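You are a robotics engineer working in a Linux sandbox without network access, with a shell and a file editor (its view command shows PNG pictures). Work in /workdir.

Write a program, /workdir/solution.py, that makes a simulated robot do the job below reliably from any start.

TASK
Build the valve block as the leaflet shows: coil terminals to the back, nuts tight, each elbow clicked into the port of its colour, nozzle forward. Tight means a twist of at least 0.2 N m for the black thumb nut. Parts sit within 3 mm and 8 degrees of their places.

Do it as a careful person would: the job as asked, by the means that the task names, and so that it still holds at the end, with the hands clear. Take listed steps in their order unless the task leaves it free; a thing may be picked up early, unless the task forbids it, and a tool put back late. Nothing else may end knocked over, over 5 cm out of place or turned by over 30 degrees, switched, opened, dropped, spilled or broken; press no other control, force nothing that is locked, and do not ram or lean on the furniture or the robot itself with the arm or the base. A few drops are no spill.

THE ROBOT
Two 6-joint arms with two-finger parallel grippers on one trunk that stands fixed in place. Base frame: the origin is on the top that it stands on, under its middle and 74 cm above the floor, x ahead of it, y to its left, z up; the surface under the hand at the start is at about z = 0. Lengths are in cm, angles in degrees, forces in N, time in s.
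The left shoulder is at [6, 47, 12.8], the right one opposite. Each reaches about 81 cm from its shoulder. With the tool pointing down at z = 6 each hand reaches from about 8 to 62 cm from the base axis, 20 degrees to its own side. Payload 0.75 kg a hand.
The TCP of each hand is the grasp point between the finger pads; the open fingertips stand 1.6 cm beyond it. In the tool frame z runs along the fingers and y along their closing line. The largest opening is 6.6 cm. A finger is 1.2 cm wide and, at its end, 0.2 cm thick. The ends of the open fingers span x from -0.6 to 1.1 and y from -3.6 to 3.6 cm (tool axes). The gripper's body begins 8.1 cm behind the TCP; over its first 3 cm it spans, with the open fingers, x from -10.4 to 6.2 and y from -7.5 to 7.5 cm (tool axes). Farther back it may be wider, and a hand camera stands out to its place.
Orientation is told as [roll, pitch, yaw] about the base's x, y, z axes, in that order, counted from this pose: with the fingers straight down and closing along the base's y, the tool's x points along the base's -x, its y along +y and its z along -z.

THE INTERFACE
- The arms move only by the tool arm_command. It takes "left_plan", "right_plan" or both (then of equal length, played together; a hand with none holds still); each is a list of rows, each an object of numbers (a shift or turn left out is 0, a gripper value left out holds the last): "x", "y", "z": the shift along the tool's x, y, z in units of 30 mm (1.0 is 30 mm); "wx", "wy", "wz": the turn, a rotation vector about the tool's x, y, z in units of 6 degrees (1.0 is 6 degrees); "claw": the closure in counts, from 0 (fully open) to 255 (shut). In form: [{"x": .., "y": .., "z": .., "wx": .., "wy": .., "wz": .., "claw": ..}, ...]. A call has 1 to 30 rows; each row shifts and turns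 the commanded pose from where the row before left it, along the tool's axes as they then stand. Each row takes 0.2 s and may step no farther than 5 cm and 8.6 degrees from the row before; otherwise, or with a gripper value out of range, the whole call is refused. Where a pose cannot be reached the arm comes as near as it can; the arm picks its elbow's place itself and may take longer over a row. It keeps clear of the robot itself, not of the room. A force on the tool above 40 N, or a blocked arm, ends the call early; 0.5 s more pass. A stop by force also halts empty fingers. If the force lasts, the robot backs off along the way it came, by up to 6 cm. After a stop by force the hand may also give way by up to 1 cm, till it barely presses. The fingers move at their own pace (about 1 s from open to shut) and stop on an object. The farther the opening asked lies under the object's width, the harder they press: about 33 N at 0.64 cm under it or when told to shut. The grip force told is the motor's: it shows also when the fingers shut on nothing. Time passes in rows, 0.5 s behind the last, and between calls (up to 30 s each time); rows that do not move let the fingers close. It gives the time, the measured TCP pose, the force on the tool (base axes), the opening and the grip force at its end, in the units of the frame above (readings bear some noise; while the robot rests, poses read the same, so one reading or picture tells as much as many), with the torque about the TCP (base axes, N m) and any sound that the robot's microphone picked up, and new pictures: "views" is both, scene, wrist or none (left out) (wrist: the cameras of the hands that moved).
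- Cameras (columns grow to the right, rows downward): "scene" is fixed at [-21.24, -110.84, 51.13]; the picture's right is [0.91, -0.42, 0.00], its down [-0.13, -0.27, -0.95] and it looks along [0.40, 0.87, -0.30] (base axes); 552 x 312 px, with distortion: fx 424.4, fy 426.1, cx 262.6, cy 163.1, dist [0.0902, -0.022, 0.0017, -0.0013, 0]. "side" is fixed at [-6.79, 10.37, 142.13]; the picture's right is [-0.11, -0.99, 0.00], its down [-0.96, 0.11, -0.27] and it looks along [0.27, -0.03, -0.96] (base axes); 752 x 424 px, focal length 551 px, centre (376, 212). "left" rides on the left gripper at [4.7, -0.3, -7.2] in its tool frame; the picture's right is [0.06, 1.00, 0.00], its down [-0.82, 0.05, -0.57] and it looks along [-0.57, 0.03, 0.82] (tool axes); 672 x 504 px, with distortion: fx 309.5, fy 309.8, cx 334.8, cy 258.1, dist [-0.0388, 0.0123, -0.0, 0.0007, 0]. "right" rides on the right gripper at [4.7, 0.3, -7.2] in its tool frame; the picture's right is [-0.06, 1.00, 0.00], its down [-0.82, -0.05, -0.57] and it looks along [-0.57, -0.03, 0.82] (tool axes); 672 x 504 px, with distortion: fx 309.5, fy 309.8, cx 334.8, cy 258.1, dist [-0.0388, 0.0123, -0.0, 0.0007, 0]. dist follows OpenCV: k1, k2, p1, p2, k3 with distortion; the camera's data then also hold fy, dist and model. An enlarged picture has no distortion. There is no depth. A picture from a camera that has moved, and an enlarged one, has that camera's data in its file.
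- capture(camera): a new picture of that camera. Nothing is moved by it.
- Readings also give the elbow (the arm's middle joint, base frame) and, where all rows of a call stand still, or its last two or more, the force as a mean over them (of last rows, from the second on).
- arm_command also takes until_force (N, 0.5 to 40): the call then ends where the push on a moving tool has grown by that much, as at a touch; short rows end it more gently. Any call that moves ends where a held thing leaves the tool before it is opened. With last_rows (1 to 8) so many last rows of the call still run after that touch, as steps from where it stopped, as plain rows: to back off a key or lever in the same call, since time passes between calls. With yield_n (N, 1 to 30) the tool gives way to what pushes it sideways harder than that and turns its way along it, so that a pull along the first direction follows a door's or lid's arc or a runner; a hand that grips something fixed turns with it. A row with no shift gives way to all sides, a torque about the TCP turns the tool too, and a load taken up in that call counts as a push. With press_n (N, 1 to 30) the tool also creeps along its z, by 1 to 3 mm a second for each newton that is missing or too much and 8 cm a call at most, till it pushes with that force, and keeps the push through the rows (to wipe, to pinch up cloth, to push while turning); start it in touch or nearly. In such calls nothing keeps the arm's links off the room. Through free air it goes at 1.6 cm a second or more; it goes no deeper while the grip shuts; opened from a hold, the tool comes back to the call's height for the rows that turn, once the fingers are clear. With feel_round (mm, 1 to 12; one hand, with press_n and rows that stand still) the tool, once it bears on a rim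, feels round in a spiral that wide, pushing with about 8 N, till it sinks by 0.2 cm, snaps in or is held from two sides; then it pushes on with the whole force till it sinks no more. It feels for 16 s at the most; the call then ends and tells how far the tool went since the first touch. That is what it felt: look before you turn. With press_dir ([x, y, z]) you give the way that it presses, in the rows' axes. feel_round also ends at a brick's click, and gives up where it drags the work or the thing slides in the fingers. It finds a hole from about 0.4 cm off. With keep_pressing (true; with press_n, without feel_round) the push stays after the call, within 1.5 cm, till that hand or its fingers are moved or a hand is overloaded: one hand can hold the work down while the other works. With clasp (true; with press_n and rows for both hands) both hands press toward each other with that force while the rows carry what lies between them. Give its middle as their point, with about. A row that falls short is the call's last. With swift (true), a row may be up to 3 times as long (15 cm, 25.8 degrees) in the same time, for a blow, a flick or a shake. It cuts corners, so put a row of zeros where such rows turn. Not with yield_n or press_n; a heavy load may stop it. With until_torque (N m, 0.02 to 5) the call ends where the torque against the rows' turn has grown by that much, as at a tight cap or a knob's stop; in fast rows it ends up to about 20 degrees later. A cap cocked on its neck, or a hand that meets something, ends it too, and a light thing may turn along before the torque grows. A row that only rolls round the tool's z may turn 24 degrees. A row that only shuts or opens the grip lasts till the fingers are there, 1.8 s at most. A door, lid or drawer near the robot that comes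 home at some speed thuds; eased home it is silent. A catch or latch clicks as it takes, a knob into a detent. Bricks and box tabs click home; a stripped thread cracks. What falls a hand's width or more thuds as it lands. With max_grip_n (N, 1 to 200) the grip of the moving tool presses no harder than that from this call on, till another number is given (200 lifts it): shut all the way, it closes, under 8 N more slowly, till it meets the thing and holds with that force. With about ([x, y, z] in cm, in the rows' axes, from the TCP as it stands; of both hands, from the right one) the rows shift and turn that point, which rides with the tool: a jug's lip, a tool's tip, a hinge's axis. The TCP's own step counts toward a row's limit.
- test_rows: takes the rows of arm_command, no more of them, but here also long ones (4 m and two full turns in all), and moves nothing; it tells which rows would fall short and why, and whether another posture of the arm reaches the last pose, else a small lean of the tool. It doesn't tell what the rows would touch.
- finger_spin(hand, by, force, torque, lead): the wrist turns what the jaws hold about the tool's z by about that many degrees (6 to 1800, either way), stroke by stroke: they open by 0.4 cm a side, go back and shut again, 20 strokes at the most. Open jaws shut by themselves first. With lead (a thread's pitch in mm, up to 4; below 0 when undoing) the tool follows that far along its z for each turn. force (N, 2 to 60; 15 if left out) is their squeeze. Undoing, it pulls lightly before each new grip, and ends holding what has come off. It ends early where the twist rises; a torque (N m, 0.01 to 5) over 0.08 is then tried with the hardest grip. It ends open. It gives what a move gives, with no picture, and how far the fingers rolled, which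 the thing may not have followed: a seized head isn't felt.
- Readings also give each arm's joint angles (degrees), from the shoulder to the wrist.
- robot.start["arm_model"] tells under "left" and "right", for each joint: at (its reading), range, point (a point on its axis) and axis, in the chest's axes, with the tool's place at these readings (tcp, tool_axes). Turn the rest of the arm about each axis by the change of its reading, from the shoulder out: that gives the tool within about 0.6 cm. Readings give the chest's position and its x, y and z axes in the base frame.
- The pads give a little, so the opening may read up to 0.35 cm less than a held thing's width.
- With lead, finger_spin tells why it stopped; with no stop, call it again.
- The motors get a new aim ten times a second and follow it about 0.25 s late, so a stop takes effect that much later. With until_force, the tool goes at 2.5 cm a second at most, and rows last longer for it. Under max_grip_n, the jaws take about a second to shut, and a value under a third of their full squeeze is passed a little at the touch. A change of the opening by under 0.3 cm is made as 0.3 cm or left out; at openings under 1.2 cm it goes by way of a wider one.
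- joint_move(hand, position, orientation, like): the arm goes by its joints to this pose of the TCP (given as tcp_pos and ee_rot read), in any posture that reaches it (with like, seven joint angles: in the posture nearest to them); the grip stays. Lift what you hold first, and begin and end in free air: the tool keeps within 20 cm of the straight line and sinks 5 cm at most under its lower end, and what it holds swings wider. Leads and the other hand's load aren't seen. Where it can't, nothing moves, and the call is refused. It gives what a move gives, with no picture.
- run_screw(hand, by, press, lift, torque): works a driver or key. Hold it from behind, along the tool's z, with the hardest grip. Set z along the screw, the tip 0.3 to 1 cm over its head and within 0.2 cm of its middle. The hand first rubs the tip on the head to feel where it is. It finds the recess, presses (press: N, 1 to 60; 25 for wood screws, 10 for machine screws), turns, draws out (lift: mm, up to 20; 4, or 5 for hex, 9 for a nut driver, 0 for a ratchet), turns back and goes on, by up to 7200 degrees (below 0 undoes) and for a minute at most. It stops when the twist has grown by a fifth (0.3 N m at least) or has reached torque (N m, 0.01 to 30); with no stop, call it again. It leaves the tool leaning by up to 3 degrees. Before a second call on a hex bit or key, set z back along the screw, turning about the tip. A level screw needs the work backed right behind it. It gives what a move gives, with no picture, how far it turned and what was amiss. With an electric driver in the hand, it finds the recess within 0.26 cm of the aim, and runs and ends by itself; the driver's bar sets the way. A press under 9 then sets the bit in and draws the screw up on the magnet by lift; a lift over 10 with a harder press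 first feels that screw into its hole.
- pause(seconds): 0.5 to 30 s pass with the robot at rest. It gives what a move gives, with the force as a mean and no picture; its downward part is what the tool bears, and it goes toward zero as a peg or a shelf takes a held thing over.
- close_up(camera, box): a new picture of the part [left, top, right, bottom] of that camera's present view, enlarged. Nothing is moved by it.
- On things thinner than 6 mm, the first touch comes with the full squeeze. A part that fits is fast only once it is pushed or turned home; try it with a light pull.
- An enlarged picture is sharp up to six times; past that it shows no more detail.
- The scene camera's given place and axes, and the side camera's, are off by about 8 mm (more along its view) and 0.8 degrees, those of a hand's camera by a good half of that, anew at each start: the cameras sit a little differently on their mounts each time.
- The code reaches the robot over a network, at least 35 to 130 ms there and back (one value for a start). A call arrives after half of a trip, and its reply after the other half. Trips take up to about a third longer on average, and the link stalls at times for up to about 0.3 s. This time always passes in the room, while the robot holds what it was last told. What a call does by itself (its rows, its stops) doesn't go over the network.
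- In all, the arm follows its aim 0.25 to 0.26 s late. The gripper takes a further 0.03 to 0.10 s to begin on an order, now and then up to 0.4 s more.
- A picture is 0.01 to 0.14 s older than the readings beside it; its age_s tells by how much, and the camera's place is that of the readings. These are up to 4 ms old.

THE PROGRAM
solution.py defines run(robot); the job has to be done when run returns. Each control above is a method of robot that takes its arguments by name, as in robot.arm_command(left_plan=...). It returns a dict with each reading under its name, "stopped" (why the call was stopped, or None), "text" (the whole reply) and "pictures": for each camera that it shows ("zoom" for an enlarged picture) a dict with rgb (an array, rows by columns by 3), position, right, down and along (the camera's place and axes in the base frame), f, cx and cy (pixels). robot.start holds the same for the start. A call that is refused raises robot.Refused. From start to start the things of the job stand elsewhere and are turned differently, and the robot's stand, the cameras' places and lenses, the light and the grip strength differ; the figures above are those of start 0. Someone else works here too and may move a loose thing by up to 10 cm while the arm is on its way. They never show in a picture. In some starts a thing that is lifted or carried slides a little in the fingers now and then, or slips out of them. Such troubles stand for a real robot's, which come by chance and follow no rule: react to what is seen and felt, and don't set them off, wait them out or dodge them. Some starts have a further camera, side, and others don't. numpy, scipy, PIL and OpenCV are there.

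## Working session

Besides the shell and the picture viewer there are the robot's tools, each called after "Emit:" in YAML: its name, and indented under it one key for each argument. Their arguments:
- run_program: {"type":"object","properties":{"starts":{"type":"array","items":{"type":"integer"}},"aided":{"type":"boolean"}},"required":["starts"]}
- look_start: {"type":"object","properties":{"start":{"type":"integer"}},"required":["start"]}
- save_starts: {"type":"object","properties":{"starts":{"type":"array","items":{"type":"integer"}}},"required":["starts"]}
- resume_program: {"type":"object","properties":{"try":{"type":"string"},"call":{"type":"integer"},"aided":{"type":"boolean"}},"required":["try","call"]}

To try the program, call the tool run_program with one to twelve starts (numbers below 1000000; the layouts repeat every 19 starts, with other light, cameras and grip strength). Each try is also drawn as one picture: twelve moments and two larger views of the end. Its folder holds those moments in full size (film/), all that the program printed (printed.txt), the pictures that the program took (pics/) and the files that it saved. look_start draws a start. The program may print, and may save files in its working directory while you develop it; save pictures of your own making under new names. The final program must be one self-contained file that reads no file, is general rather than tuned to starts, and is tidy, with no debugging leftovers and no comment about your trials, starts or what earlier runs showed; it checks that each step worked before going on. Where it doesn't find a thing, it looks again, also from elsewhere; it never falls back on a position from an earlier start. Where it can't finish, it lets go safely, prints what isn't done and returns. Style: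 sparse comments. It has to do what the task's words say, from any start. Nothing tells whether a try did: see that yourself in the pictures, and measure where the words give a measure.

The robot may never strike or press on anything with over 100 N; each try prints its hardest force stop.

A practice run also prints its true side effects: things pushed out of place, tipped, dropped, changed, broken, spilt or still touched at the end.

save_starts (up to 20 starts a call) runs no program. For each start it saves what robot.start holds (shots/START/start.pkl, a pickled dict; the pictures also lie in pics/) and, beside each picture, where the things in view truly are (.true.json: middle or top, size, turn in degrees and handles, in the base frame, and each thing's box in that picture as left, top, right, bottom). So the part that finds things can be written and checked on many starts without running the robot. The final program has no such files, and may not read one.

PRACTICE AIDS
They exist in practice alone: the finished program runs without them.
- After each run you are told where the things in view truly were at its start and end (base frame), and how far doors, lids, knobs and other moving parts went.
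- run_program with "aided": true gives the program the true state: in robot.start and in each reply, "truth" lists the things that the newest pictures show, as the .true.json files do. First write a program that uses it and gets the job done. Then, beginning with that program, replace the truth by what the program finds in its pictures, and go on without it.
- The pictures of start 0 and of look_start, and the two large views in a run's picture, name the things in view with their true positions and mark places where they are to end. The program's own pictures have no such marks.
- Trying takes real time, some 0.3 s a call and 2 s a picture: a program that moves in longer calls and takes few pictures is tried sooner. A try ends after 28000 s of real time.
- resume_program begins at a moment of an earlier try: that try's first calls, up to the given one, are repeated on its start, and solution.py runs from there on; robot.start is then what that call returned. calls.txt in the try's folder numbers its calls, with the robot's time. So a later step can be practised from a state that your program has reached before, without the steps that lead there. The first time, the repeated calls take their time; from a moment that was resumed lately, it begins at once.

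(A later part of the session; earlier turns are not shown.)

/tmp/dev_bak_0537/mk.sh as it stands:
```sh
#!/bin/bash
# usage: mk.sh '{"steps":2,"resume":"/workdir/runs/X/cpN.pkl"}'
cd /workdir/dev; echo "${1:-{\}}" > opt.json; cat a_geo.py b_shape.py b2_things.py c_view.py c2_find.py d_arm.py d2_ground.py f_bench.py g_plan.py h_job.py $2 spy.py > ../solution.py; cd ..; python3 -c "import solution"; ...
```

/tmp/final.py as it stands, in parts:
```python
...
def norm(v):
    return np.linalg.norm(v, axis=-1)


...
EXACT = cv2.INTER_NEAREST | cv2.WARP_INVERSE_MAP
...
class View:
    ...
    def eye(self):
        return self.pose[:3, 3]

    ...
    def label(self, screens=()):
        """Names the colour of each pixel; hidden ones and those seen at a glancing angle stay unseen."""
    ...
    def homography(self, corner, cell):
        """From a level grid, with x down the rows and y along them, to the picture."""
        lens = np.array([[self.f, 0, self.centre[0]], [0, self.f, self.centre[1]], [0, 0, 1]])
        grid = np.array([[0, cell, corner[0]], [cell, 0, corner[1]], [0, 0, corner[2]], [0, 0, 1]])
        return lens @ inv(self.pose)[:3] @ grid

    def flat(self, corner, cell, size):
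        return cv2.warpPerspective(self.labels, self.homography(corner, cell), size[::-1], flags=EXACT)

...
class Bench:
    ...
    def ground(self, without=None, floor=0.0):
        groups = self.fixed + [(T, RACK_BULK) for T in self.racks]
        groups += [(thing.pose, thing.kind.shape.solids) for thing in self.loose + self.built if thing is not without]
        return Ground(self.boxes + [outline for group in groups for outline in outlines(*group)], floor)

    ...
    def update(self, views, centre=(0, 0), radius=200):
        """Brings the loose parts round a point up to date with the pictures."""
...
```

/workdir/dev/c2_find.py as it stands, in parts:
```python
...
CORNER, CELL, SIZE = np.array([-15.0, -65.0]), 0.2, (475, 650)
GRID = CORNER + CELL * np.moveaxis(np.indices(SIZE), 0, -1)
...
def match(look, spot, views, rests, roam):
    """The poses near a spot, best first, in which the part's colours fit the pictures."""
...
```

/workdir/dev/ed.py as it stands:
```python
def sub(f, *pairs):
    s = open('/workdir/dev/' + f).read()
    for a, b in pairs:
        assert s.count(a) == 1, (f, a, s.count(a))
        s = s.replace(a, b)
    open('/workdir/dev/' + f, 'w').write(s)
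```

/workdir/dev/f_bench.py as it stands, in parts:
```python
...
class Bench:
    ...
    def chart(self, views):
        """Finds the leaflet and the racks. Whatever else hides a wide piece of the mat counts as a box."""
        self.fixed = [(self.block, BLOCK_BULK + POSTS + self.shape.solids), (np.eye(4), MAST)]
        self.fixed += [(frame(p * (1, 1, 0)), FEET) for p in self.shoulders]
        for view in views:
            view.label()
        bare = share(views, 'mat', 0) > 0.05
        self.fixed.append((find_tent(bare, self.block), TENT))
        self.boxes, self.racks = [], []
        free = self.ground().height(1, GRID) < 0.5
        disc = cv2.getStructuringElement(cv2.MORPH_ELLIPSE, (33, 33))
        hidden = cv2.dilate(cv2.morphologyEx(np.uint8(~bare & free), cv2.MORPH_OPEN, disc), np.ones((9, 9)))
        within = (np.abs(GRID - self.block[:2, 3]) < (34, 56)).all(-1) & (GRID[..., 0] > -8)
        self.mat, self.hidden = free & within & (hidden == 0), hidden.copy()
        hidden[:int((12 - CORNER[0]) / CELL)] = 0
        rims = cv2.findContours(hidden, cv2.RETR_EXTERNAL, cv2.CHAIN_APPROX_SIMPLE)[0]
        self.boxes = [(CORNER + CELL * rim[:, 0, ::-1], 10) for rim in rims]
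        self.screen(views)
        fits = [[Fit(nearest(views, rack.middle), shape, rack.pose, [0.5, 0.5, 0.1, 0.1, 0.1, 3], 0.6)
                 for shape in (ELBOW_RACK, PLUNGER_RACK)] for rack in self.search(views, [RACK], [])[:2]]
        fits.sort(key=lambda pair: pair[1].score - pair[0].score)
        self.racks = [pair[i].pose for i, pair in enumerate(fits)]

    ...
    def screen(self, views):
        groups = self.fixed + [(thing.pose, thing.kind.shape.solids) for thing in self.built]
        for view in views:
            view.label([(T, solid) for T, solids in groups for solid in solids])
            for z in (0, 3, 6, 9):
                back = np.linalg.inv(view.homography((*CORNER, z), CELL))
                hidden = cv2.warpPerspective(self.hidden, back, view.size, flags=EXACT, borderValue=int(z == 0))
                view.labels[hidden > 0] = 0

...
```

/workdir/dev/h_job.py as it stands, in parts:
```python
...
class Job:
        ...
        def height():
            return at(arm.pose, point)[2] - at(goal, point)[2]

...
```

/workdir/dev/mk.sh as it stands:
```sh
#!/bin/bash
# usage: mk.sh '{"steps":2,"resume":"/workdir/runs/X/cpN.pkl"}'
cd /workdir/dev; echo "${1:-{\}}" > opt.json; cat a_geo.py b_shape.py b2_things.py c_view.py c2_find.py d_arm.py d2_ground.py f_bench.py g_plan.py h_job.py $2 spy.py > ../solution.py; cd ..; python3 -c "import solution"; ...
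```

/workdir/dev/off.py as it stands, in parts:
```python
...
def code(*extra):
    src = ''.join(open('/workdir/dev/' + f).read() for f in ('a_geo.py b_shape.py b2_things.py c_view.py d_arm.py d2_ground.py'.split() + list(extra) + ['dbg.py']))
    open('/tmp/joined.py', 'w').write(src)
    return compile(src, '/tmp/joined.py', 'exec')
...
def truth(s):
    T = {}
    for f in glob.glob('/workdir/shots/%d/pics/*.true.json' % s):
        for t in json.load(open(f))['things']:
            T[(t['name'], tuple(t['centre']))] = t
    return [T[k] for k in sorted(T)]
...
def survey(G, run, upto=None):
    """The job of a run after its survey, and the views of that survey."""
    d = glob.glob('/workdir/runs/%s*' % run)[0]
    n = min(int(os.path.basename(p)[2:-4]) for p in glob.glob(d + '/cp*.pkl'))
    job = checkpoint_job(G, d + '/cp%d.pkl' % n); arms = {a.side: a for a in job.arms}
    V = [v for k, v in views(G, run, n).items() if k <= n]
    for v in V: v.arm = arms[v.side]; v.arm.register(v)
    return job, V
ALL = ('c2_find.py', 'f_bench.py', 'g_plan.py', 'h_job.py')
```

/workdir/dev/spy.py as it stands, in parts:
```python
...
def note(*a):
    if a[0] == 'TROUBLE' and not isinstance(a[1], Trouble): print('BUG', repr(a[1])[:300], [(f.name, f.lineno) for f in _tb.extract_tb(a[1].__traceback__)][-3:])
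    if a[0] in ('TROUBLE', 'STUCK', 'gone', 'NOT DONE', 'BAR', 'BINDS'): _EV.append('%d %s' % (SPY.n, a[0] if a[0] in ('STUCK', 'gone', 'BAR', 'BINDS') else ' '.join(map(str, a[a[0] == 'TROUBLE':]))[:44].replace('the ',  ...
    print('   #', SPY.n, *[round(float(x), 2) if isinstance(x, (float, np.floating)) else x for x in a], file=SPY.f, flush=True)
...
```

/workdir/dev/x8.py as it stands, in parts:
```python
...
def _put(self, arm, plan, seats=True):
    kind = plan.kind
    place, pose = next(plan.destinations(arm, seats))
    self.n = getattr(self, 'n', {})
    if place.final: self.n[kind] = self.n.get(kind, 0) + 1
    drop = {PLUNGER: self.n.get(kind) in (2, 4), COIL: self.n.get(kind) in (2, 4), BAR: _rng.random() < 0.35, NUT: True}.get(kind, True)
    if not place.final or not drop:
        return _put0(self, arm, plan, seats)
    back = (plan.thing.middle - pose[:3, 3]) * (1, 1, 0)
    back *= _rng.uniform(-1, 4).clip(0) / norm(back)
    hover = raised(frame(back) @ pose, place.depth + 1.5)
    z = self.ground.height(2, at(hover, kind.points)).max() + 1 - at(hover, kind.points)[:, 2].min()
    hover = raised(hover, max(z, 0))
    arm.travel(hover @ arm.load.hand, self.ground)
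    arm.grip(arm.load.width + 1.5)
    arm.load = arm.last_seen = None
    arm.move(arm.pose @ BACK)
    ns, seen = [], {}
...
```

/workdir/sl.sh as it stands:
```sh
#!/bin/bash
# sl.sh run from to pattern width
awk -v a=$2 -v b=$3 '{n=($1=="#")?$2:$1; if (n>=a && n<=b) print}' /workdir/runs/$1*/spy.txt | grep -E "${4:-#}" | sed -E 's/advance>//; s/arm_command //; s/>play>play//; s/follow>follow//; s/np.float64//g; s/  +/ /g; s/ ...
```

```bash
cd /workdir; grep -n -i -E "snap|click|pop" runs/048_start1/spy.txt | sed -E 's/np.float64//g; s/  +/ /g' | cut -c1-260 | head; echo; ./sl.sh 048_start1 1500 2500 '# [0-9]+ (pick|put|TROUBLE|left|gone|inspect|INSERTED|STUCK)' 170 | grep -v "clip" | tail -60
```

```text
 # 2441 put stop [ 37.16 -34.1 1.91] 1.3 2
 # 2451 INSERTED 0: -0.1 -1.0 -0.04 1.2 F0; 0: 0.6 -0.5 -0.04 -1.0 F1; 0: 0.2 -0.5 -0.03 -3.2 F1; 0: -0.5 -0.3 -0.03 -5.7 F1; 0: 0.4 0.2 -0.12 -9.3 F1; 0: 0.1 0.3 -0.11 -
 # 2455 left blue elbow 0.94 [-0.03 -0.04] [-0.01 -0.01 -0.03 -0.3 0.12 -0.04 -0. ] [0.94]
 # 2457 pick right cost 1.24 tilt 10.0 width 1.6 2.6 True True
 # 2467 put stop [ 37.16 -34.1 1.91] 1.3 2
 # 2476 INSERTED 0: -0.2 -0.0 0.11 0.5 F-0; 0: -0.1 -0.2 0.22 -0.9 F6; 1: -0.2 -0.4 0.13 -6.8 F2; 1: -0.2 -0.1 0.16 -11.6 F2; 0.14
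 # 2480 left blue elbow 0.94 [0.04 0.07] [-0.02 0.08 0.04 -0.23 -0.19 0.07 0. ] [0.94]
 # 2488 inspect blue elbow [64.24 52.86 0.8 ] 0.46/0.01/0.0 0.44/0.01/0.0 0.44/0.01/0.0 0.43/0.01/0.0 0.43/0.05/0.0 0.43/0.08/0.0 0.39/0.10/0.0 0.38/0.08/0.0 0.38/0.10/0.
 # 2491 gone blue elbow [60.01 47.63 0.8 ]
 # 2497 gone blue elbow [64.33 48.86 0.8 ]
 # 1507 INSERTED 0: 0.4 -0.6 -0.05 1.2 F2; 0: 0.4 -0.8 -0.13 0.9 F8; 1: -0.8 -1.3 -0.09 -3.9 F1; 1: 0.3 -0.1 -0.23 -10.6 F2; 1: 0.2 -0.2 -0.28 -12.2 F13; 0.08
 # 1511 left green elbow 0.77 [-0.02 -0.7 ] [ 0.02 -0.08 -0.02 -0.37 0.15 -0.7 -0.01] [0.77]
 # 1555 inspect green elbow [ 42.09 -29.57 2.16] 0.85/0.83/0.0 0.81/0.37/0.0 0.80/0.41/0.0 0.65/0.23/0.0 0.64/0.30/0.0 0.64/0.26/0.0 0.62/0.30/0.0 0.52/0.16/0.0 0.52/0.28
 # 1557 pick right cost 5.56 tilt 29.87 width 1.6 3.4 True True
 # 1565 put stop [ 42.65 -15.97 1.92] 1.3 2
 # 1572 INSERTED 0: -0.7 0.2 0.25 -1.6 F-0; 0: -0.1 0.1 0.02 -5.2 F0; 0: -0.2 0.7 0.16 -12.5 F9; 0.05
 # 1576 left green elbow 0.57 [-0.03 -0.17] [-0. 0.09 -0.03 -0.27 -0.13 -0.17 -0. ] [0.57]
 # 1660 inspect green elbow [ 42.34 -15.88 1.65] 0.85/0.37/0.0 0.84/0.32/0.0 0.79/0.87/0.0 0.74/0.22/0.0 0.72/0.27/0.0 0.71/0.27/0.0 0.71/0.26/0.0 0.53/0.21/0.0 0.51/0.17
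 # 1663 pick right cost 4.07 tilt 9.97 width 1.6 3.4 True True
 # 1674 put stop [ 42.66 -29.17 1.91] 1.3 2
 # 1682 INSERTED 0: -0.6 -0.0 0.14 0.1 F-1; 0: -0.1 -0.3 0.04 -3.1 F-1; 0: -0.0 -0.3 -0.09 -6.5 F-1; 0: 0.3 0.1 -0.12 -12.1 F1; 0.09
 # 1686 left green elbow 0.84 [ 0.05 -0.58] [ 0.02 -0.03 0.05 -0.04 0.02 -0.58 0. ] [0.84]
 # 1770 inspect green elbow [ 42.78 -29.97 2.16] 0.82/0.87/0.0 0.81/0.45/0.0 0.79/0.43/0.0 0.72/0.36/0.0 0.72/0.24/0.0 0.70/0.27/0.0 0.69/0.26/0.0 0.53/0.09/0.0 0.52/0.14
 # 1772 pick right cost 4.42 tilt 5.01 width 1.6 3.4 True True
 # 1786 put stop [ 42.65 -15.97 1.92] 1.3 2
 # 1797 INSERTED 0: 1.0 0.5 -0.01 4.6 F2; 0: 0.1 1.6 -0.05 2.9 F1; 0: -0.4 1.6 -0.07 2.0 F1; 0: -0.2 0.5 -0.07 -1.3 F1; 0: 0.1 0.6 -0.08 -4.3 F2; 0: -0.1 -0.5 -0.14 -11.5
 # 1801 left green elbow 0.77 [-0.01 -0.06] [-0.04 0.02 -0.01 -0.29 0.05 -0.06 0. ] [0.77]
 # 1881 TROUBLE no green elbow is in sight
 # 1881 TROUBLE gave up on the green elbow: no green elbow is in sight
 # 1885 inspect blue elbow [ 42.34 -20.28 1.6 ] 0.78/0.34/0.0 0.77/0.41/0.0 0.76/0.97/0.0 0.69/0.25/0.0 0.68/0.25/0.0 0.67/0.26/0.0 0.67/0.27/0.0 0.51/0.23/0.0 0.50/0.09/
 # 1887 pick right cost 1.15 tilt 4.92 width 1.6 3.0 True True
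 # 1896 put stop [ 42.66 -20.37 1.92] 1.3 2
 # 1912 INSERTED 0: 0.0 0.7 0.00 4.6 F7; 1: -0.1 0.8 0.02 4.5 F7; 2: -0.2 0.8 0.11 4.4 F8; 3: -0.4 0.6 0.01 3.8 F7; 4: -0.9 0.2 0.09 0.2 F3; 4: -0.7 0.3 0.08 -1.4 F4; 4: 
 # 1916 left blue elbow 0.94 [ 0.02 -0.01] [-0.02 0.01 0.02 -0.27 0.11 -0.01 -0. ] [0.94]
 # 1918 pick right cost 1.1 tilt 0.0 width 1.6 3.0 True True
 # 1928 put stop [ 42.66 -20.37 1.92] 1.3 2
 # 1936 INSERTED 0: -0.2 -0.1 -0.13 0.7 F-0; 0: 0.2 0.7 -0.04 -0.6 F2; 0: 0.1 0.6 -0.06 -3.7 F-0; 0: -0.0 -0.1 -0.02 -11.5 F0; 0.15
 # 1940 left blue elbow 0.95 [-0.01 -0.11] [-0.04 0.01 -0.01 -0.35 0.35 -0.11 -0. ] [0.95]
 # 1940 TROUBLE no view of the point [68. 57. 1.]
 # 1942 pick right cost 1.17 tilt 10.0 width 1.6 3.0 True True
 # 1951 put stop [ 42.66 -20.37 1.92] 1.3 2
 # 1959 INSERTED 0: -0.2 0.8 0.12 -0.4 F2; 0: -0.3 0.6 0.10 -4.4 F-0; 0: 0.0 -0.1 0.13 -10.8 F-1; 0: 0.2 -0.2 0.11 -12.3 F12; 0.07
 # 1963 left blue elbow 0.92 [ 0.02 -0.15] [-0. 0.03 0.02 -0.42 0.08 -0.15 0. ] [0.92]
 # 1969 inspect blue elbow [65.26 52.88 0.8 ] 0.48/0.04/0.0 0.48/0.03/0.0 0.47/0.07/0.0 0.46/0.04/0.0 0.45/0.05/0.0 0.44/0.08/0.0 0.41/0.06/0.0 0.41/0.04/0.0 0.40/0.05/0.
 # 1969 TROUBLE no view of the point [70. 57. 1.]
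 # 2014 inspect blue elbow [69.46 56.88 0.8 ] 0.54/0.01/0.0 0.53/0.01/0.0 0.53/0.01/0.0 0.51/0.01/0.0 0.50/0.02/0.0 0.49/0.02/0.0 0.48/0.08/0.0 0.47/0.08/0.0 0.44/0.02/0.
 # 2017 gone blue elbow [65.26 52.88 0.8 ]
 # 2020 TROUBLE no view of the point [69. 58. 1.]
 # 2023 gone blue elbow [64.08 53.66 0.8 ]
 # 2026 TROUBLE no view of the point [69. 58. 1.]
 # 2029 gone blue elbow [63.67 53.86 0.8 ]
 # 2032 TROUBLE no view of the point [69. 58. 1.]
 # 2035 gone blue elbow [63.67 53.86 0.8 ]
 # 2038 TROUBLE no view of the point [69. 58. 1.]
 # 2083 inspect blue elbow [68.89 53.06 0.8 ] 0.57/0.17/0.0 0.55/0.16/0.0 0.52/0.09/0.0 0.52/0.14/0.0 0.51/0.13/0.0 0.50/0.05/0.0 0.48/0.15/0.0 0.47/0.16/0.0 0.46/0.21/0.
 # 2083 TROUBLE no view of the point [69. 57. 1.]
 # 2087 inspect blue elbow [66.28 53.26 0.8 ] 0.50/0.17/0.0 0.49/0.15/0.0 0.45/0.09/0.0 0.44/0.09/0.0 0.41/0.20/0.0 0.40/0.16/0.0 0.40/0.10/0.0 0.39/0.12/0.0 0.39/0.04/0.
 # 2091 inspect blue elbow [69.73 52.93 0.8 ] 0.46/0.17/0.0 0.45/0.10/0.0 0.43/0.17/0.0 0.42/0.10/0.0 0.41/0.19/0.0 0.41/0.13/0.0 0.37/0.11/0.0 0.37/0.12/0.0 0.37/0.09/0.
 # 2091 TROUBLE no view of the point [69. 58. 1.]
 # 2091 TROUBLE gave up on the blue elbow: no view of the point [69. 58. 1.]
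```

```bash
cd /workdir/dev; sed -n 40,53p off.py; ls ../runs/048_start16/cp*.pkl | sort -V | tail -22 | xargs -n1 basename | tr '\n' ' '; python3 - <<'EOF'
import re
for s in (1,5,16):
    out=[]
    for l in open('/workdir/runs/048_start%d/spy.txt'%s):
        m=re.match(r'(\d+) [\d.]+ (\S+) arm_command (\{.*?\}) \[(.*?)\] \[(.*?)\] \[(.*?)\] ([\d.]+)(.*)',l)
        if m:
            p=list(map(float,m.group(4).split(',')))
            if abs(p[1])>41 and p[2]<20 and p[0]>35: out.append((m.group(1),m.group(2).split('attempt>')[-1][:40],p,m.group(5),m.group(6),m.group(8)[:40]))
    print(s,len(out)); [print('  ',*o) for o in out[:14]]
EOF
```

```text
def checkpoint_job(G, path):
    K = {k.name: k for k in [G['PLUNGER'], G['COIL'], G['BAR'], G['NUT'], G['RACK'], *G['ELBOWS'].values()]}
    class U(pickle.Unpickler):
        def persistent_load(s, i): return None if i in ('robot', 'ground', 'reply') else G[i[1:]] if i[0] == '.' else K[i]
    return U(open(path, 'rb')).load()
def survey(G, run, upto=None):
    """The job of a run after its survey, and the views of that survey."""
    d = glob.glob('/workdir/runs/%s*' % run)[0]
    n = min(int(os.path.basename(p)[2:-4]) for p in glob.glob(d + '/cp*.pkl'))
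    job = checkpoint_job(G, d + '/cp%d.pkl' % n); arms = {a.side: a for a in job.arms}
    V = [v for k, v in views(G, run, n).items() if k <= n]
    for v in V: v.arm = arms[v.side]; v.arm.register(v)
    return job, V
ALL = ('c2_find.py', 'f_bench.py', 'g_plan.py', 'h_job.py')
cp1214.pkl cp1294.pkl cp1321.pkl cp1346.pkl cp1370.pkl cp1392.pkl cp1463.pkl cp1486.pkl cp1511.pkl cp1576.pkl cp1686.pkl cp1801.pkl cp1881.pkl cp1916.pkl cp1940.pkl cp1963.pkl cp1969.pkl cp2020.pkl cp2026.pkl cp2032.pkl cp2038.pkl cp2083.pkl 1 14
   619 advance>next_part>inspect>view>travel>fo [59.31, -45.36, 8.42] -30.0, 14.4, 39.0 -8.2, -0.6, 1.5  
   622 advance>next_part>inspect>view>travel>fo [57.12, -47.16, 19.64] -14.8, 15.1, 59.0 2.2, 1.4, -0.8  
   2255 advance>next_part>inspect>view>travel>fo [62.12, 45.68, 8.87] 28.9, 2.3, -0.5 5.8, -0.8, 0.9  
   2285 advance>next_part>inspect>view>travel>fo [59.25, 46.7, 9.61] 12.9, 16.5, -41.3 2.1, 0.0, 3.4  
   2289 advance>next_part>inspect>view>travel>fo [61.9, 48.38, 8.54] 29.8, 2.6, -0.4 -10.3, 0.3, -1.4  
   2334 advance>next_part>inspect>view>travel>fo [61.9, 45.9, 8.95] 29.4, 2.4, 0.0 2.7, -0.1, 2.1  
   2338 advance>next_part>inspect>view>travel>fo [59.19, 45.81, 8.73] 12.7, 17.4, -41.1 8.2, -2.0, -0.5  
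   2382 advance>next_part>inspect>view>travel>fo [61.82, 46.09, 8.86] 29.5, 2.4, 0.1 4.0, -0.6, 2.0  
   2386 advance>next_part>inspect>view>travel>fo [59.31, 46.95, 8.87] 12.6, 17.3, -41.1 8.2, -1.6, -0.7  
   2430 advance>next_part>inspect>view>travel>fo [61.8, 45.74, 8.95] 29.7, 2.6, -0.4 2.9, -0.5, 1.6  
   2434 advance>next_part>inspect>view>travel>fo [59.32, 46.72, 8.83] 12.6, 17.1, -41.3 10.3, -2.2, 0.3  
   2440 advance>next_part>inspect>view>travel>fo [59.61, 45.59, 9.58] 29.3, 16.5, -40.4 0.7, 0.7, 2.2  
   2485 advance>next_part>inspect>view>travel>fo [62.05, 46.23, 9.03] 29.6, 2.5, 0.1 3.8, -1.5, 1.9  
   2489 advance>next_part>inspect>view>travel>fo [59.62, 45.21, 9.05] 12.9, 32.0, -60.4 5.0, 1.1, 1.3  
5 48
   273 advance>next_part>inspect>view>travel>fo [57.05, -42.26, 8.59] -29.6, 2.4, 2.0 0.6, 0.4, 1.7  
   2460 advance>next_part>inspect>view>travel>fo [57.14, 51.43, 8.53] 14.4, -3.5, 3.1 -8.1, -0.6, -0.7  
   2463 advance>next_part>inspect>view>travel>fo [55.37, 50.42, 19.69] 18.2, 12.2, -36.4 1.8, 0.2, -2.1  
   2517 advance>next_part>inspect>view>travel>fo [56.49, 52.45, 7.79] 30.3, 10.5, 1.2 -5.2, -0.7, -0.4  
   2521 advance>next_part>inspect>view>travel>fo [56.25, 49.5, 8.61] 18.2, 25.8, -16.3 -10.9, 1.1, 0.0  
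   2524 advance>next_part>inspect>view>travel>fo [53.58, 47.14, 19.61] 15.9, 10.9, 3.3 10.9, -1.8, 3.1  
   2567 advance>next_part>inspect>view>travel>fo [57.33, 50.89, 8.8] 14.4, -3.4, 3.3 -7.9, -0.5, 0.8  
   2570 advance>next_part>inspect>view>travel>fo [55.29, 49.88, 19.54] 17.8, 12.6, -37.0 -0.1, 0.1, -2.3  
   2573 advance>next_part>inspect>view>travel>fo [57.48, 51.81, 8.71] 29.3, -6.0, 1.7 2.4, -0.2, 1.7  
   2577 advance>next_part>inspect>view>travel>fo [55.27, 48.7, 8.87] 18.7, 26.1, -36.5 -7.2, 1.0, -0.3  
   2583 advance>next_part>inspect>view>travel>fo [55.37, 50.52, 8.75] 17.9, 26.1, -16.7 -10.4, 0.2, -1.4  
   2589 advance>next_part>inspect>view>travel>fo [55.55, 50.67, 8.76] 18.2, 25.6, -16.5 -4.2, 0.9, 0.8  
   2592 advance>next_part>inspect>view>travel>fo [53.09, 48.36, 19.74] 16.3, 11.1, 3.7 3.9, 0.2, -1.2  
   2595 advance>next_part>inspect>view>travel>fo [56.04, 50.74, 9.03] 18.7, 25.3, -16.1 -8.8, 0.2, 0.5  
16 13
   1967 advance>next_part>inspect>view>travel>fo [65.02, 49.97, 7.59] 27.5, 30.1, -59.4 -5.0, -0.2, 0.2  
   2012 advance>next_part>inspect>view>travel>fo [65.49, 52.21, 7.34] 28.0, 2.2, -18.5 -7.1, 0.1, 0.7  
   2016 advance>next_part>inspect>view>travel>fo [63.33, 50.44, 8.32] 13.4, 29.8, -78.1 8.1, -0.9, 2.5  
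   2019 advance>next_part>inspect>view>travel>fo [60.76, 47.07, 18.98] 11.3, 29.8, -81.8 0.8, 0.1, -2.6  
   2022 advance>next_part>inspect>view>travel>fo [62.94, 48.3, 8.43] -1.2, 44.0, -100.0 -1.7, 1.1, 1.8  
   2025 advance>next_part>inspect>view>travel>fo [61.27, 49.28, 19.72] -1.8, 27.9, -120.3 10.2, -2.3, 2.0  
   2028 advance>next_part>inspect>view>travel>fo [62.72, 49.27, 8.19] -1.0, 44.2, -99.4 0.5, -0.8, 2.0  
   2031 advance>next_part>inspect>view>travel>fo [60.83, 50.02, 19.33] -2.4, 27.5, -120.2 2.6, -1.3, -0.4  
   2034 advance>next_part>inspect>view>travel>fo [62.75, 49.64, 8.86] -0.8, 44.1, -98.7 0.4, -0.6, 2.0  
   2037 advance>next_part>inspect>view>travel>fo [61.0, 50.2, 19.68] -1.1, 28.4, -118.9 9.3, -1.6, 2.4  
   2081 advance>next_part>inspect>view>travel>fo [65.48, 52.16, 7.71] 28.0, 1.9, -18.3 -2.6, 1.0, 0.6  
   2085 advance>next_part>inspect>view>travel>fo [62.35, 51.09, 8.34] 12.3, 15.5, -58.8 11.5, -0.2, 1.4  
   2089 advance>next_part>inspect>view>travel>fo [65.26, 51.08, 8.57] 28.2, 15.1, -58.5 0.6, -0.8, 2.0  
```

```bash
cd /workdir/dev; cat > t36.py <<'EOF'
from off import *
G = {}; exec(code(*ALL), G); globals().update(G)
tiles = []
for run in ['048_start16', '048_start5', '048_start1/', '047_start31']:
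    job, V = survey(G, run.rstrip('/') if run[-1] != '/' else '048_start1/')
    b = job.bench
    # orthophoto from the survey
    acc = np.zeros(SIZE + (3,), np.float32); w = np.zeros(SIZE, np.float32) + 1e-6
    for v in V[:12]:
        v.label()
        H = v.homography((*CORNER, 0), CELL)
        im = cv2.warpPerspective(v.rgb, H, SIZE[::-1], flags=EXACT); m = v.flat((*CORNER, 0), CELL, SIZE) > 0
        k = m / norm(GRID - v.eye[:2] + 1e-3).clip(5) ** 6
        acc += im * k[..., None]; w += k.astype(np.float32) * 1
    w = np.maximum(w - 1e-6, 1e-20)
    im = np.clip(acc / w[..., None], 0, 255).astype(np.uint8).copy()
    for mask, col in ((b.mat, (255, 255, 0)), (b.ground().height(0, GRID) > 9, (255, 0, 255))):
        cv2.drawContours(im, cv2.findContours(np.uint8(mask), cv2.RETR_LIST, cv2.CHAIN_APPROX_SIMPLE)[0], -1, col, 1)
    tiles.append(im[::-1, ::-1])
cv2.imwrite('/tmp/a.png', np.vstack([np.hstack(tiles[:2]), np.hstack(tiles[2:])])[..., ::-1])
EOF
sed -i "s|glob.glob('/workdir/runs/%s\*' % run)\[0\]|sorted(glob.glob('/workdir/runs/%s*' % run.rstrip('/')))[0]|g" off.py; python3 t36.py
```

```text
(no output)
```

View /tmp/a.png

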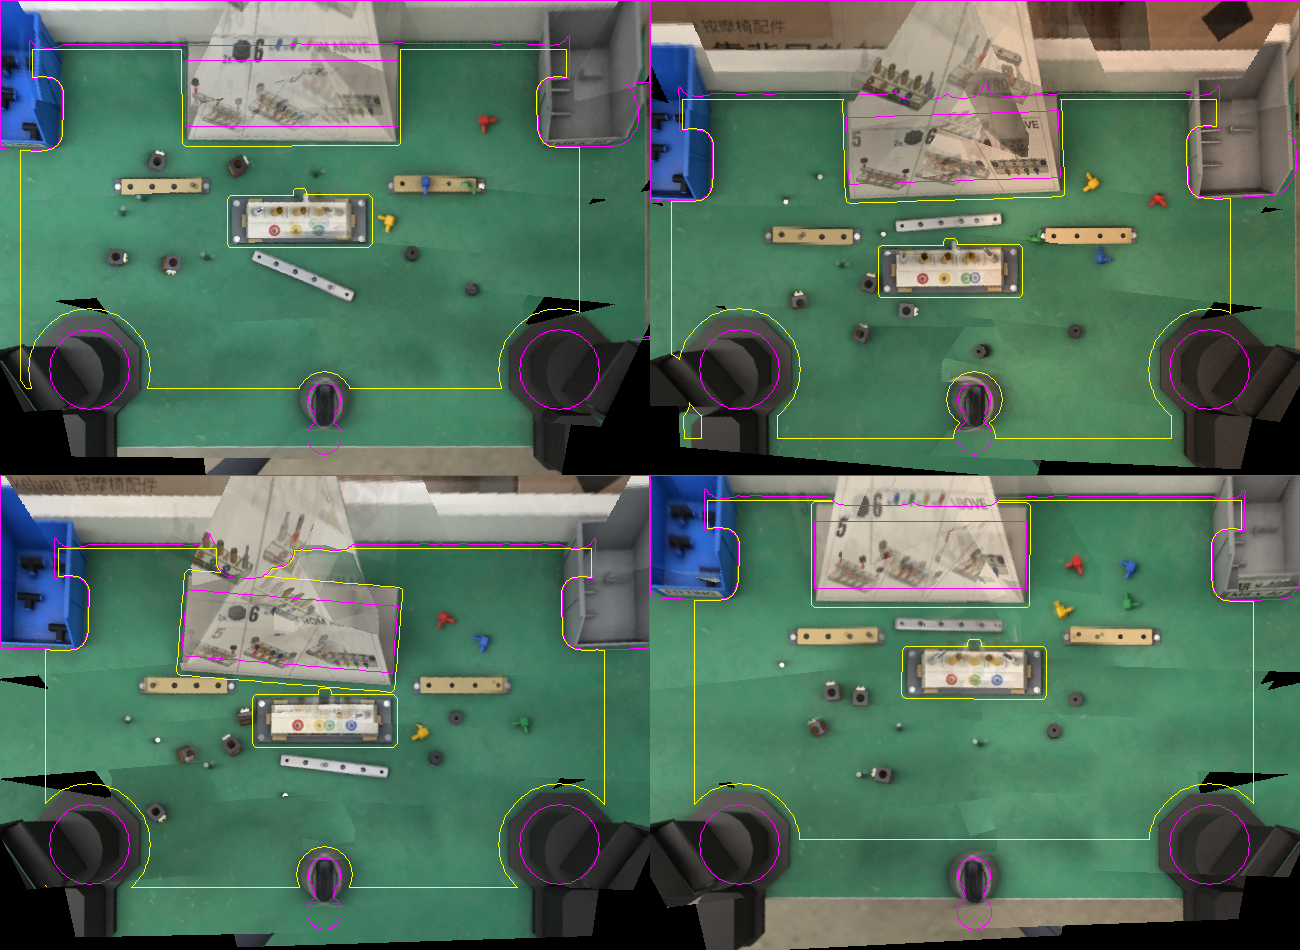

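```bash
cd /workdir/dev; cat > /tmp/e.py <<'EOF'
from ed import sub
sub('f_bench.py',
("""        disc = cv2.getStructuringElement(cv2.MORPH_ELLIPSE, (33, 33))
        hidden = cv2.dilate(cv2.morphologyEx(np.uint8(~bare & free), cv2.MORPH_OPEN, disc), np.ones((9, 9)))
""", """        small, large = (cv2.getStructuringElement(cv2.MORPH_ELLIPSE, (n, n)) for n in (33, 61))
        hidden = cv2.dilate(cv2.morphologyEx(np.uint8(~bare & free), cv2.MORPH_OPEN, small), np.ones((9, 9)))
        hidden = cv2.morphologyEx(hidden, cv2.MORPH_CLOSE, large)
"""),
("            for z in (0, 3, 6, 9):\n", "            for z in np.arange(0, 10, 1.5):\n"))
EOF
PYTHONPATH=. python3 /tmp/e.py; cat > t37.py <<'EOF'
from off import *
G = {}; exec(code(*ALL), G); globals().update(G)
runs = sorted(glob.glob('/workdir/runs/04[37]_*'))[int(sys.argv[1])::2]
for d in runs:
    run = os.path.basename(d); s = int(run.split('start')[1]) % 19
    job, V = survey(G, run + '/'); b = job.bench
    old = [(t.kind.name, t.middle) for t in b.loose]
    b.chart(V); b.loose = []; b.update(V)
    T = truth(s)
    def real(name, p): return any(name.split()[-1] in t['name'] and name.split()[0] in t['name'] and norm(np.array(t['centre'][:2]) - p[:2]) < 1.5 for t in T)
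    false = lambda L: [(n, p[:2].round().tolist()) for n, p in L if not real(n, p)]
    new = [(t.kind.name, t.middle) for t in b.loose]
    print(run, len(old), len(new), 'old false', false(old), 'new false', false(new), flush=True)
EOF
(python3 t37.py 0 > /tmp/o0 & python3 t37.py 1 > /tmp/o1; wait); cat /tmp/o0 /tmp/o1
```

```text
043_start19 19 6 old false [('blue elbow', [74.0, 49.0]), ('nut', [56.0, -49.0]), ('nut', [72.0, -49.0]), ('blue elbow', [70.0, 48.0])] new false [('red elbow', [62.0, -25.0]), ('yellow elbow', [56.0, -23.0]), ('blue elbow', [72.0, 47.0]), ('nut', [75.0, 45.0])]
043_start21 19 4 old false [('blue elbow', [59.0, 44.0]), ('nut', [54.0, -58.0]), ('nut', [58.0, -58.0]), ('blue elbow', [57.0, 39.0])] new false [('red elbow', [30.0, -54.0])]
043_start23 20 5 old false [('coil', [59.0, -46.0]), ('blue elbow', [59.0, 54.0]), ('blue elbow', [59.0, 58.0]), ('coil', [42.0, -46.0]), ('blue elbow', [55.0, 53.0])] new false [('red elbow', [25.0, -17.0]), ('blue elbow', [12.0, -20.0]), ('coil', [42.0, -48.0])]
043_start26 18 2 old false [('nut', [62.0, -49.0]), ('blue elbow', [61.0, 49.0]), ('blue elbow', [63.0, 52.0])] new false [('coil', [41.0, -2.0])]
043_start28 19 4 old false [('blue elbow', [56.0, 44.0]), ('nut', [57.0, -53.0]), ('blue elbow', [59.0, 48.0]), ('coil', [56.0, -53.0])] new false [('yellow elbow', [36.0, -15.0])]
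043_start33 18 2 old false [('nut', [62.0, -49.0]), ('blue elbow', [63.0, 49.0]), ('blue elbow', [61.0, 49.0])] new false []
047_start24 20 2 old false [('coil', [59.0, -47.0]), ('blue elbow', [59.0, 54.0]), ('blue elbow', [57.0, 58.0]), ('blue elbow', [55.0, 53.0]), ('coil', [42.0, -46.0])] new false []
047_start31 17 3 old false [('blue elbow', [74.0, 49.0]), ('nut', [72.0, -48.0]), ('plunger', [20.0, 22.0])] new false [('yellow elbow', [52.0, -17.0])]
047_start34 19 5 old false [('coil', [59.0, -46.0]), ('blue elbow', [59.0, 54.0]), ('blue elbow', [57.0, 58.0]), ('blue elbow', [55.0, 53.0])] new false [('red elbow', [37.0, -19.0]), ('blue elbow', [39.0, -28.0])]
047_start37 20 2 old false [('coil', [53.0, -52.0]), ('blue elbow', [54.0, 49.0]), ('blue elbow', [50.0, 48.0]), ('nut', [52.0, -49.0]), ('blue elbow', [55.0, 53.0])] new false [('green elbow', [34.0, -25.0])]
047_start39 21 4 old false [('nut', [62.0, -49.0]), ('coil', [47.0, -52.0]), ('blue elbow', [65.0, 51.0]), ('blue elbow', [61.0, 49.0]), ('nut', [46.0, -49.0]), ('plunger', [66.0, 24.0])] new false []
043_start20 20 4 old false [('nut', [64.0, -53.0]), ('blue elbow', [63.0, 49.0]), ('nut', [62.0, -49.0]), ('blue elbow', [61.0, 49.0]), ('plunger', [46.0, -48.0])] new false []
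043_start22 17 4 old false [('nut', [72.0, -38.0]), ('blue elbow', [73.0, 59.0])] new false [('blue elbow', [39.0, -10.0])]
043_start25 24 3 old false [('coil', [59.0, -42.0]), ('nut', [54.0, -38.0]), ('blue elbow', [59.0, 59.0]), ('coil', [42.0, -41.0]), ('blue elbow', [57.0, 62.0]), ('blue elbow', [59.0, 63.0]), ('blue elbow', [55.0, 58.0]), ('nut', [58.0, -39.0]), ('plunger', [61.0, 41.0])] new false []
043_start27 20 3 old false [('coil', [56.0, -54.0]), ('nut', [58.0, -54.0]), ('blue elbow', [59.0, 44.0]), ('blue elbow', [59.0, 48.0]), ('blue elbow', [56.0, 44.0])] new false [('yellow elbow', [39.0, -33.0])]
043_start29 20 1 old false [('nut', [64.0, -52.0]), ('nut', [62.0, -49.0]), ('blue elbow', [63.0, 49.0]), ('blue elbow', [64.0, 53.0]), ('blue elbow', [60.0, 49.0])] new false [('red elbow', [45.0, -18.0])]
043_start36 20 2 old false [('coil', [58.0, -46.0]), ('blue elbow', [59.0, 54.0]), ('blue elbow', [57.0, 58.0]), ('blue elbow', [55.0, 53.0]), ('plunger', [41.0, -44.0])] new false [('yellow elbow', [45.0, -18.0])]
047_start30 19 4 old false [('nut', [64.0, -53.0]), ('nut', [61.0, -49.0]), ('blue elbow', [61.0, 49.0]), ('plunger', [65.0, 36.0])] new false []
047_start32 21 4 old false [('bar', [56.0, -55.0]), ('bar', [76.0, -45.0]), ('blue elbow', [74.0, 49.0]), ('nut', [73.0, -49.0]), ('blue elbow', [71.0, 48.0]), ('coil', [71.0, -49.0])] new false [('green elbow', [46.0, -38.0]), ('nut', [55.0, -49.0])]
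047_start35 18 3 old false [('blue elbow', [68.0, 54.0]), ('nut', [66.0, -43.0]), ('blue elbow', [65.0, 53.0])] new false []
047_start38 20 6 old false [('blue elbow', [75.0, 49.0]), ('blue elbow', [56.0, 49.0]), ('blue elbow', [73.0, 52.0]), ('coil', [71.0, -49.0]), ('blue elbow', [70.0, 48.0])] new false [('blue elbow', [73.0, 47.0]), ('yellow elbow', [56.0, -23.0]), ('blue elbow', [55.0, 49.0])]
047_start40 19 3 old false [('blue elbow', [60.0, 42.0]), ('nut', [58.0, -58.0]), ('nut', [54.0, -58.0]), ('blue elbow', [58.0, 38.0])] new false [('red elbow', [30.0, -54.0])]
```

```bash
cd /workdir/dev; cat > t38.py <<'EOF'
from off import *
G = {}; exec(code(*ALL), G); globals().update(G)
job, V = survey(G, '047_start39/'); b = job.bench
print(len(V), b.mat.sum(), b.hidden.sum(), [T[:2, 3].round() for T in b.racks])
b.loose = []; b.update(V); print(len(b.loose))
b.loose = []; b.chart(V); print(b.mat.sum(), b.hidden.sum(), [T[:2, 3].round() for T in b.racks]); b.update(V); print(len(b.loose))
cv2.imwrite('/tmp/a.png', np.hstack([np.dstack([b.mat * 255, b.hidden * 255, b.mat * 0]).astype(np.uint8)[::-1, ::-1], cv2.resize(V[1].labels * 20, (650, 475))[..., None].repeat(3, 2)]))
EOF
python3 t38.py
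```

```text
24 131338 62707 [array([ 38., -28.]), array([38., 27.])]
21
129282 65722 [array([ 38., -28.]), array([38., 27.])]
17
```

```bash
cd /workdir/dev; sed -i 's/b.chart(V); b.loose = \[\]; b.update(V)/b.loose = []; b.chart(V); b.update(V)/; s/< 1.5 for t in T/< 2.5 for t in T/; s/, len(old), len(new), .old false., false(old), .new false., false(new)/, len(old), len(new), len(new) - len(false(new)), false(new)/' t37.py; (python3 t37.py 0 > /tmp/o0 & python3 t37.py 1 > /tmp/o1; wait); cat /tmp/o0 /tmp/o1
```

```text
043_start19 19 17 15 [('nut', [56.0, -49.0]), ('blue elbow', [71.0, 48.0])]
043_start21 19 15 15 []
043_start23 20 16 15 [('coil', [42.0, -46.0])]
043_start26 18 15 15 []
043_start28 19 15 15 []
043_start33 18 15 15 []
047_start24 20 16 15 [('coil', [42.0, -46.0])]
047_start31 17 15 14 [('plunger', [20.0, 22.0])]
047_start34 19 15 15 []
047_start37 20 15 15 []
047_start39 21 17 15 [('coil', [47.0, -52.0]), ('nut', [46.0, -49.0])]
043_start20 20 16 15 [('plunger', [46.0, -48.0])]
043_start22 17 15 15 []
043_start25 24 16 15 [('coil', [42.0, -40.0])]
043_start27 20 15 15 []
043_start29 20 15 15 []
043_start36 20 16 15 [('plunger', [41.0, -44.0])]
047_start30 19 15 15 []
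047_start32 21 16 15 [('bar', [56.0, -55.0])]
047_start35 18 15 15 []
047_start38 20 17 15 [('blue elbow', [56.0, 49.0]), ('blue elbow', [73.0, 49.0])]
047_start40 19 15 15 []
```

```bash
cd /workdir/dev; sed -i 's/_rng.uniform(-1, 4).clip(0)/max(_rng.uniform(-1, 4), 0)/' x8.py; cat > /tmp/e.py <<'EOF'
from ed import sub
sub('spy.py', ("if a[0] == 'TROUBLE' and not isinstance(a[1], Trouble): print('BUG', repr(a[1])[:300], [(f.name, f.lineno) for f in _tb.extract_tb(a[1].__traceback__)][-3:])",
"if a[0] == 'TROUBLE' and not isinstance(a[1], Trouble): print('BUG', repr(a[1])[:300], [(f.name, f.lineno) for f in _tb.extract_tb(a[1].__traceback__)][-3:]); raise KeyboardInterrupt('bug')"))
EOF
PYTHONPATH=. python3 /tmp/e.py; ./mk.sh '{}' x8.py
```

```text
(no output)
```

Emit:
run_program:
  starts: [1]
  aided: true

```text
start 1: the program ran to its end; ended at 508 s after 397 calls; force stops 0; side effects: vb bar is still touched; picture: runs/049_start1/film.png
truly, at the start (base frame, cm): valve plunger middle [26.5, 33.8, 1.4], turned -108.0 degrees; valve coil middle [25.3, 18.4, 1.4], turned -55.0 degrees; valve plunger middle [30.5, 39.3, 1.4], turned 126.0 degrees; valve coil middle [31.3, 15.9, 1.4], turned -78.0 degrees; valve plunger middle [15.7, 8.2, 1.4], turned 39.0 degrees; valve coil middle [23.6, 27.7, 1.4], turned 110.0 degrees; valve plunger middle [21.3, 22.9, 1.4], turned 137.0 degrees; valve coil middle [12.1, 33.2, 1.4], turned 133.0 degrees; clamp bar middle [21.4, -1.9, 0.5], turned -97.0 degrees; red hose elbow middle [50.0, -24.5, 0.8], turned -163.0 degrees; yellow hose elbow middle [28.2, -18.5, 0.8], turned 64.0 degrees; green hose elbow middle [29.3, -39.4, 0.8], turned 141.0 degrees; blue hose elbow middle [46.0, -31.2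, 0.8], turned 111.0 degrees; black thumb nut middle [31.2, -26.2, 0.8], turned -132.0 degrees; black thumb nut middle [23.0, -22.1, 0.8], turned -179.0 degrees; air manifold middle [31.4, 0.0, 4.6], turned -90.0 degrees
truly, at the end (base frame, cm): valve plunger middle [31.9, -2.0, 4.4], turned -102.0 degrees; valve coil middle [32.1, 2.0, 4.4], turned -90.0 degrees; valve plunger middle [36.6, -4.0, 0.5], turned 52.0 degrees; valve coil middle [32.1, -2.0, 4.4], turned -90.0 degrees; valve plunger middle [29.6, 2.9, 4.4], turned 114.0 degrees; valve coil middle [23.6, -6.8, 1.4], turned 71.0 degrees; valve plunger middle [31.9, 6.0, 4.4], turned 168.0 degrees; valve coil middle [29.5, 9.3, 4.4], turned -88.0 degrees; clamp bar middle [31.8, -0.1, 8.5], turned -90.0 degrees; red hose elbow middle [50.0, -24.5, 0.8], turned -163.0 degrees; yellow hose elbow middle [28.2, -18.5, 0.8], turned 64.0 degrees; green hose elbow middle [29.3, -39.4, 0.8], turned 141.0 degrees; blue hose elbow middle [46.0, -31.2, 0.8], turned 111.0 degrees; black thumb nut middle [31.2, -26.2, 0.8], turned -132.0 degrees; black thumb nut middle [23.0, -22.1, 0.8], turned -179.0 degrees; air manifold middle [31.3, 0.0, 4.6], turned -90.0 degrees
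solution.py:1769: RuntimeWarning: divide by zero encountered in scalar divide
  back *= max(_rng.uniform(-1, 4), 0) / norm(back)
solution.py:1769: RuntimeWarning: invalid value encountered in multiply
  back *= max(_rng.uniform(-1, 4), 0) / norm(back)
solution.py:939: RuntimeWarning: invalid value encountered in cast
  return np.clip((P[..., :2] - cls.CORNER) / cls.CELL + 0.5, 0, np.array(cls.SIZE) - 1).astype(int)
BUG IndexError('index -9223372036854775808 is out of bounds for axis 0 with size 880') [('advance', 1678), ('_put', 1771), ('height', 943)]
halted at 397 bug
397 calls; 0 events:
```

```bash
cd /workdir/dev; sed -i 's|, 0) / norm(back)|, 0) / (norm(back) + 1e-6)|; s/BAR: _rng.random() < 0.35/BAR: False/' x8.py; ./mk.sh '{}' x8.py; cd ..; ./sl.sh 049 0 999 'LANDED|# [0-9]+ left bar|STUCK|TROUBLE' 200
```

```text
 # 152 LANDED plunger [138, 143, 150] from [-1.29 2.83 7.2 ] at [-1.6 2.93 4.4 ] tilt 0 yaw 114.0 [3.0, 5.7]
 # 219 LANDED plunger [205, 210, 217] from [ 0.78 -3.61 7.2 ] at [ 5.39 -3.97 0.5 ] tilt 90 yaw 52.0 [0.0, 1.1]
 # 285 LANDED coil [271, 276, 283] from [-1.15 8.75 9.4 ] at [-1.6 9.23 4.4 ] tilt 0 yaw -88.0 [3.0, 5.8]
 # 355 LANDED coil [341, 346, 353] from [-0.07 -2.25 7.2 ] at [-7.61 -6.77 1.4 ] tilt 90 yaw 71.0 [0.0, 2.8]
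 # 386 left bar 0.46 [0.36 0.14] [ 0.06 -0.09 -0.14 -2.5 -0.21 0.13 -0. ] [0.46 0.46]
```

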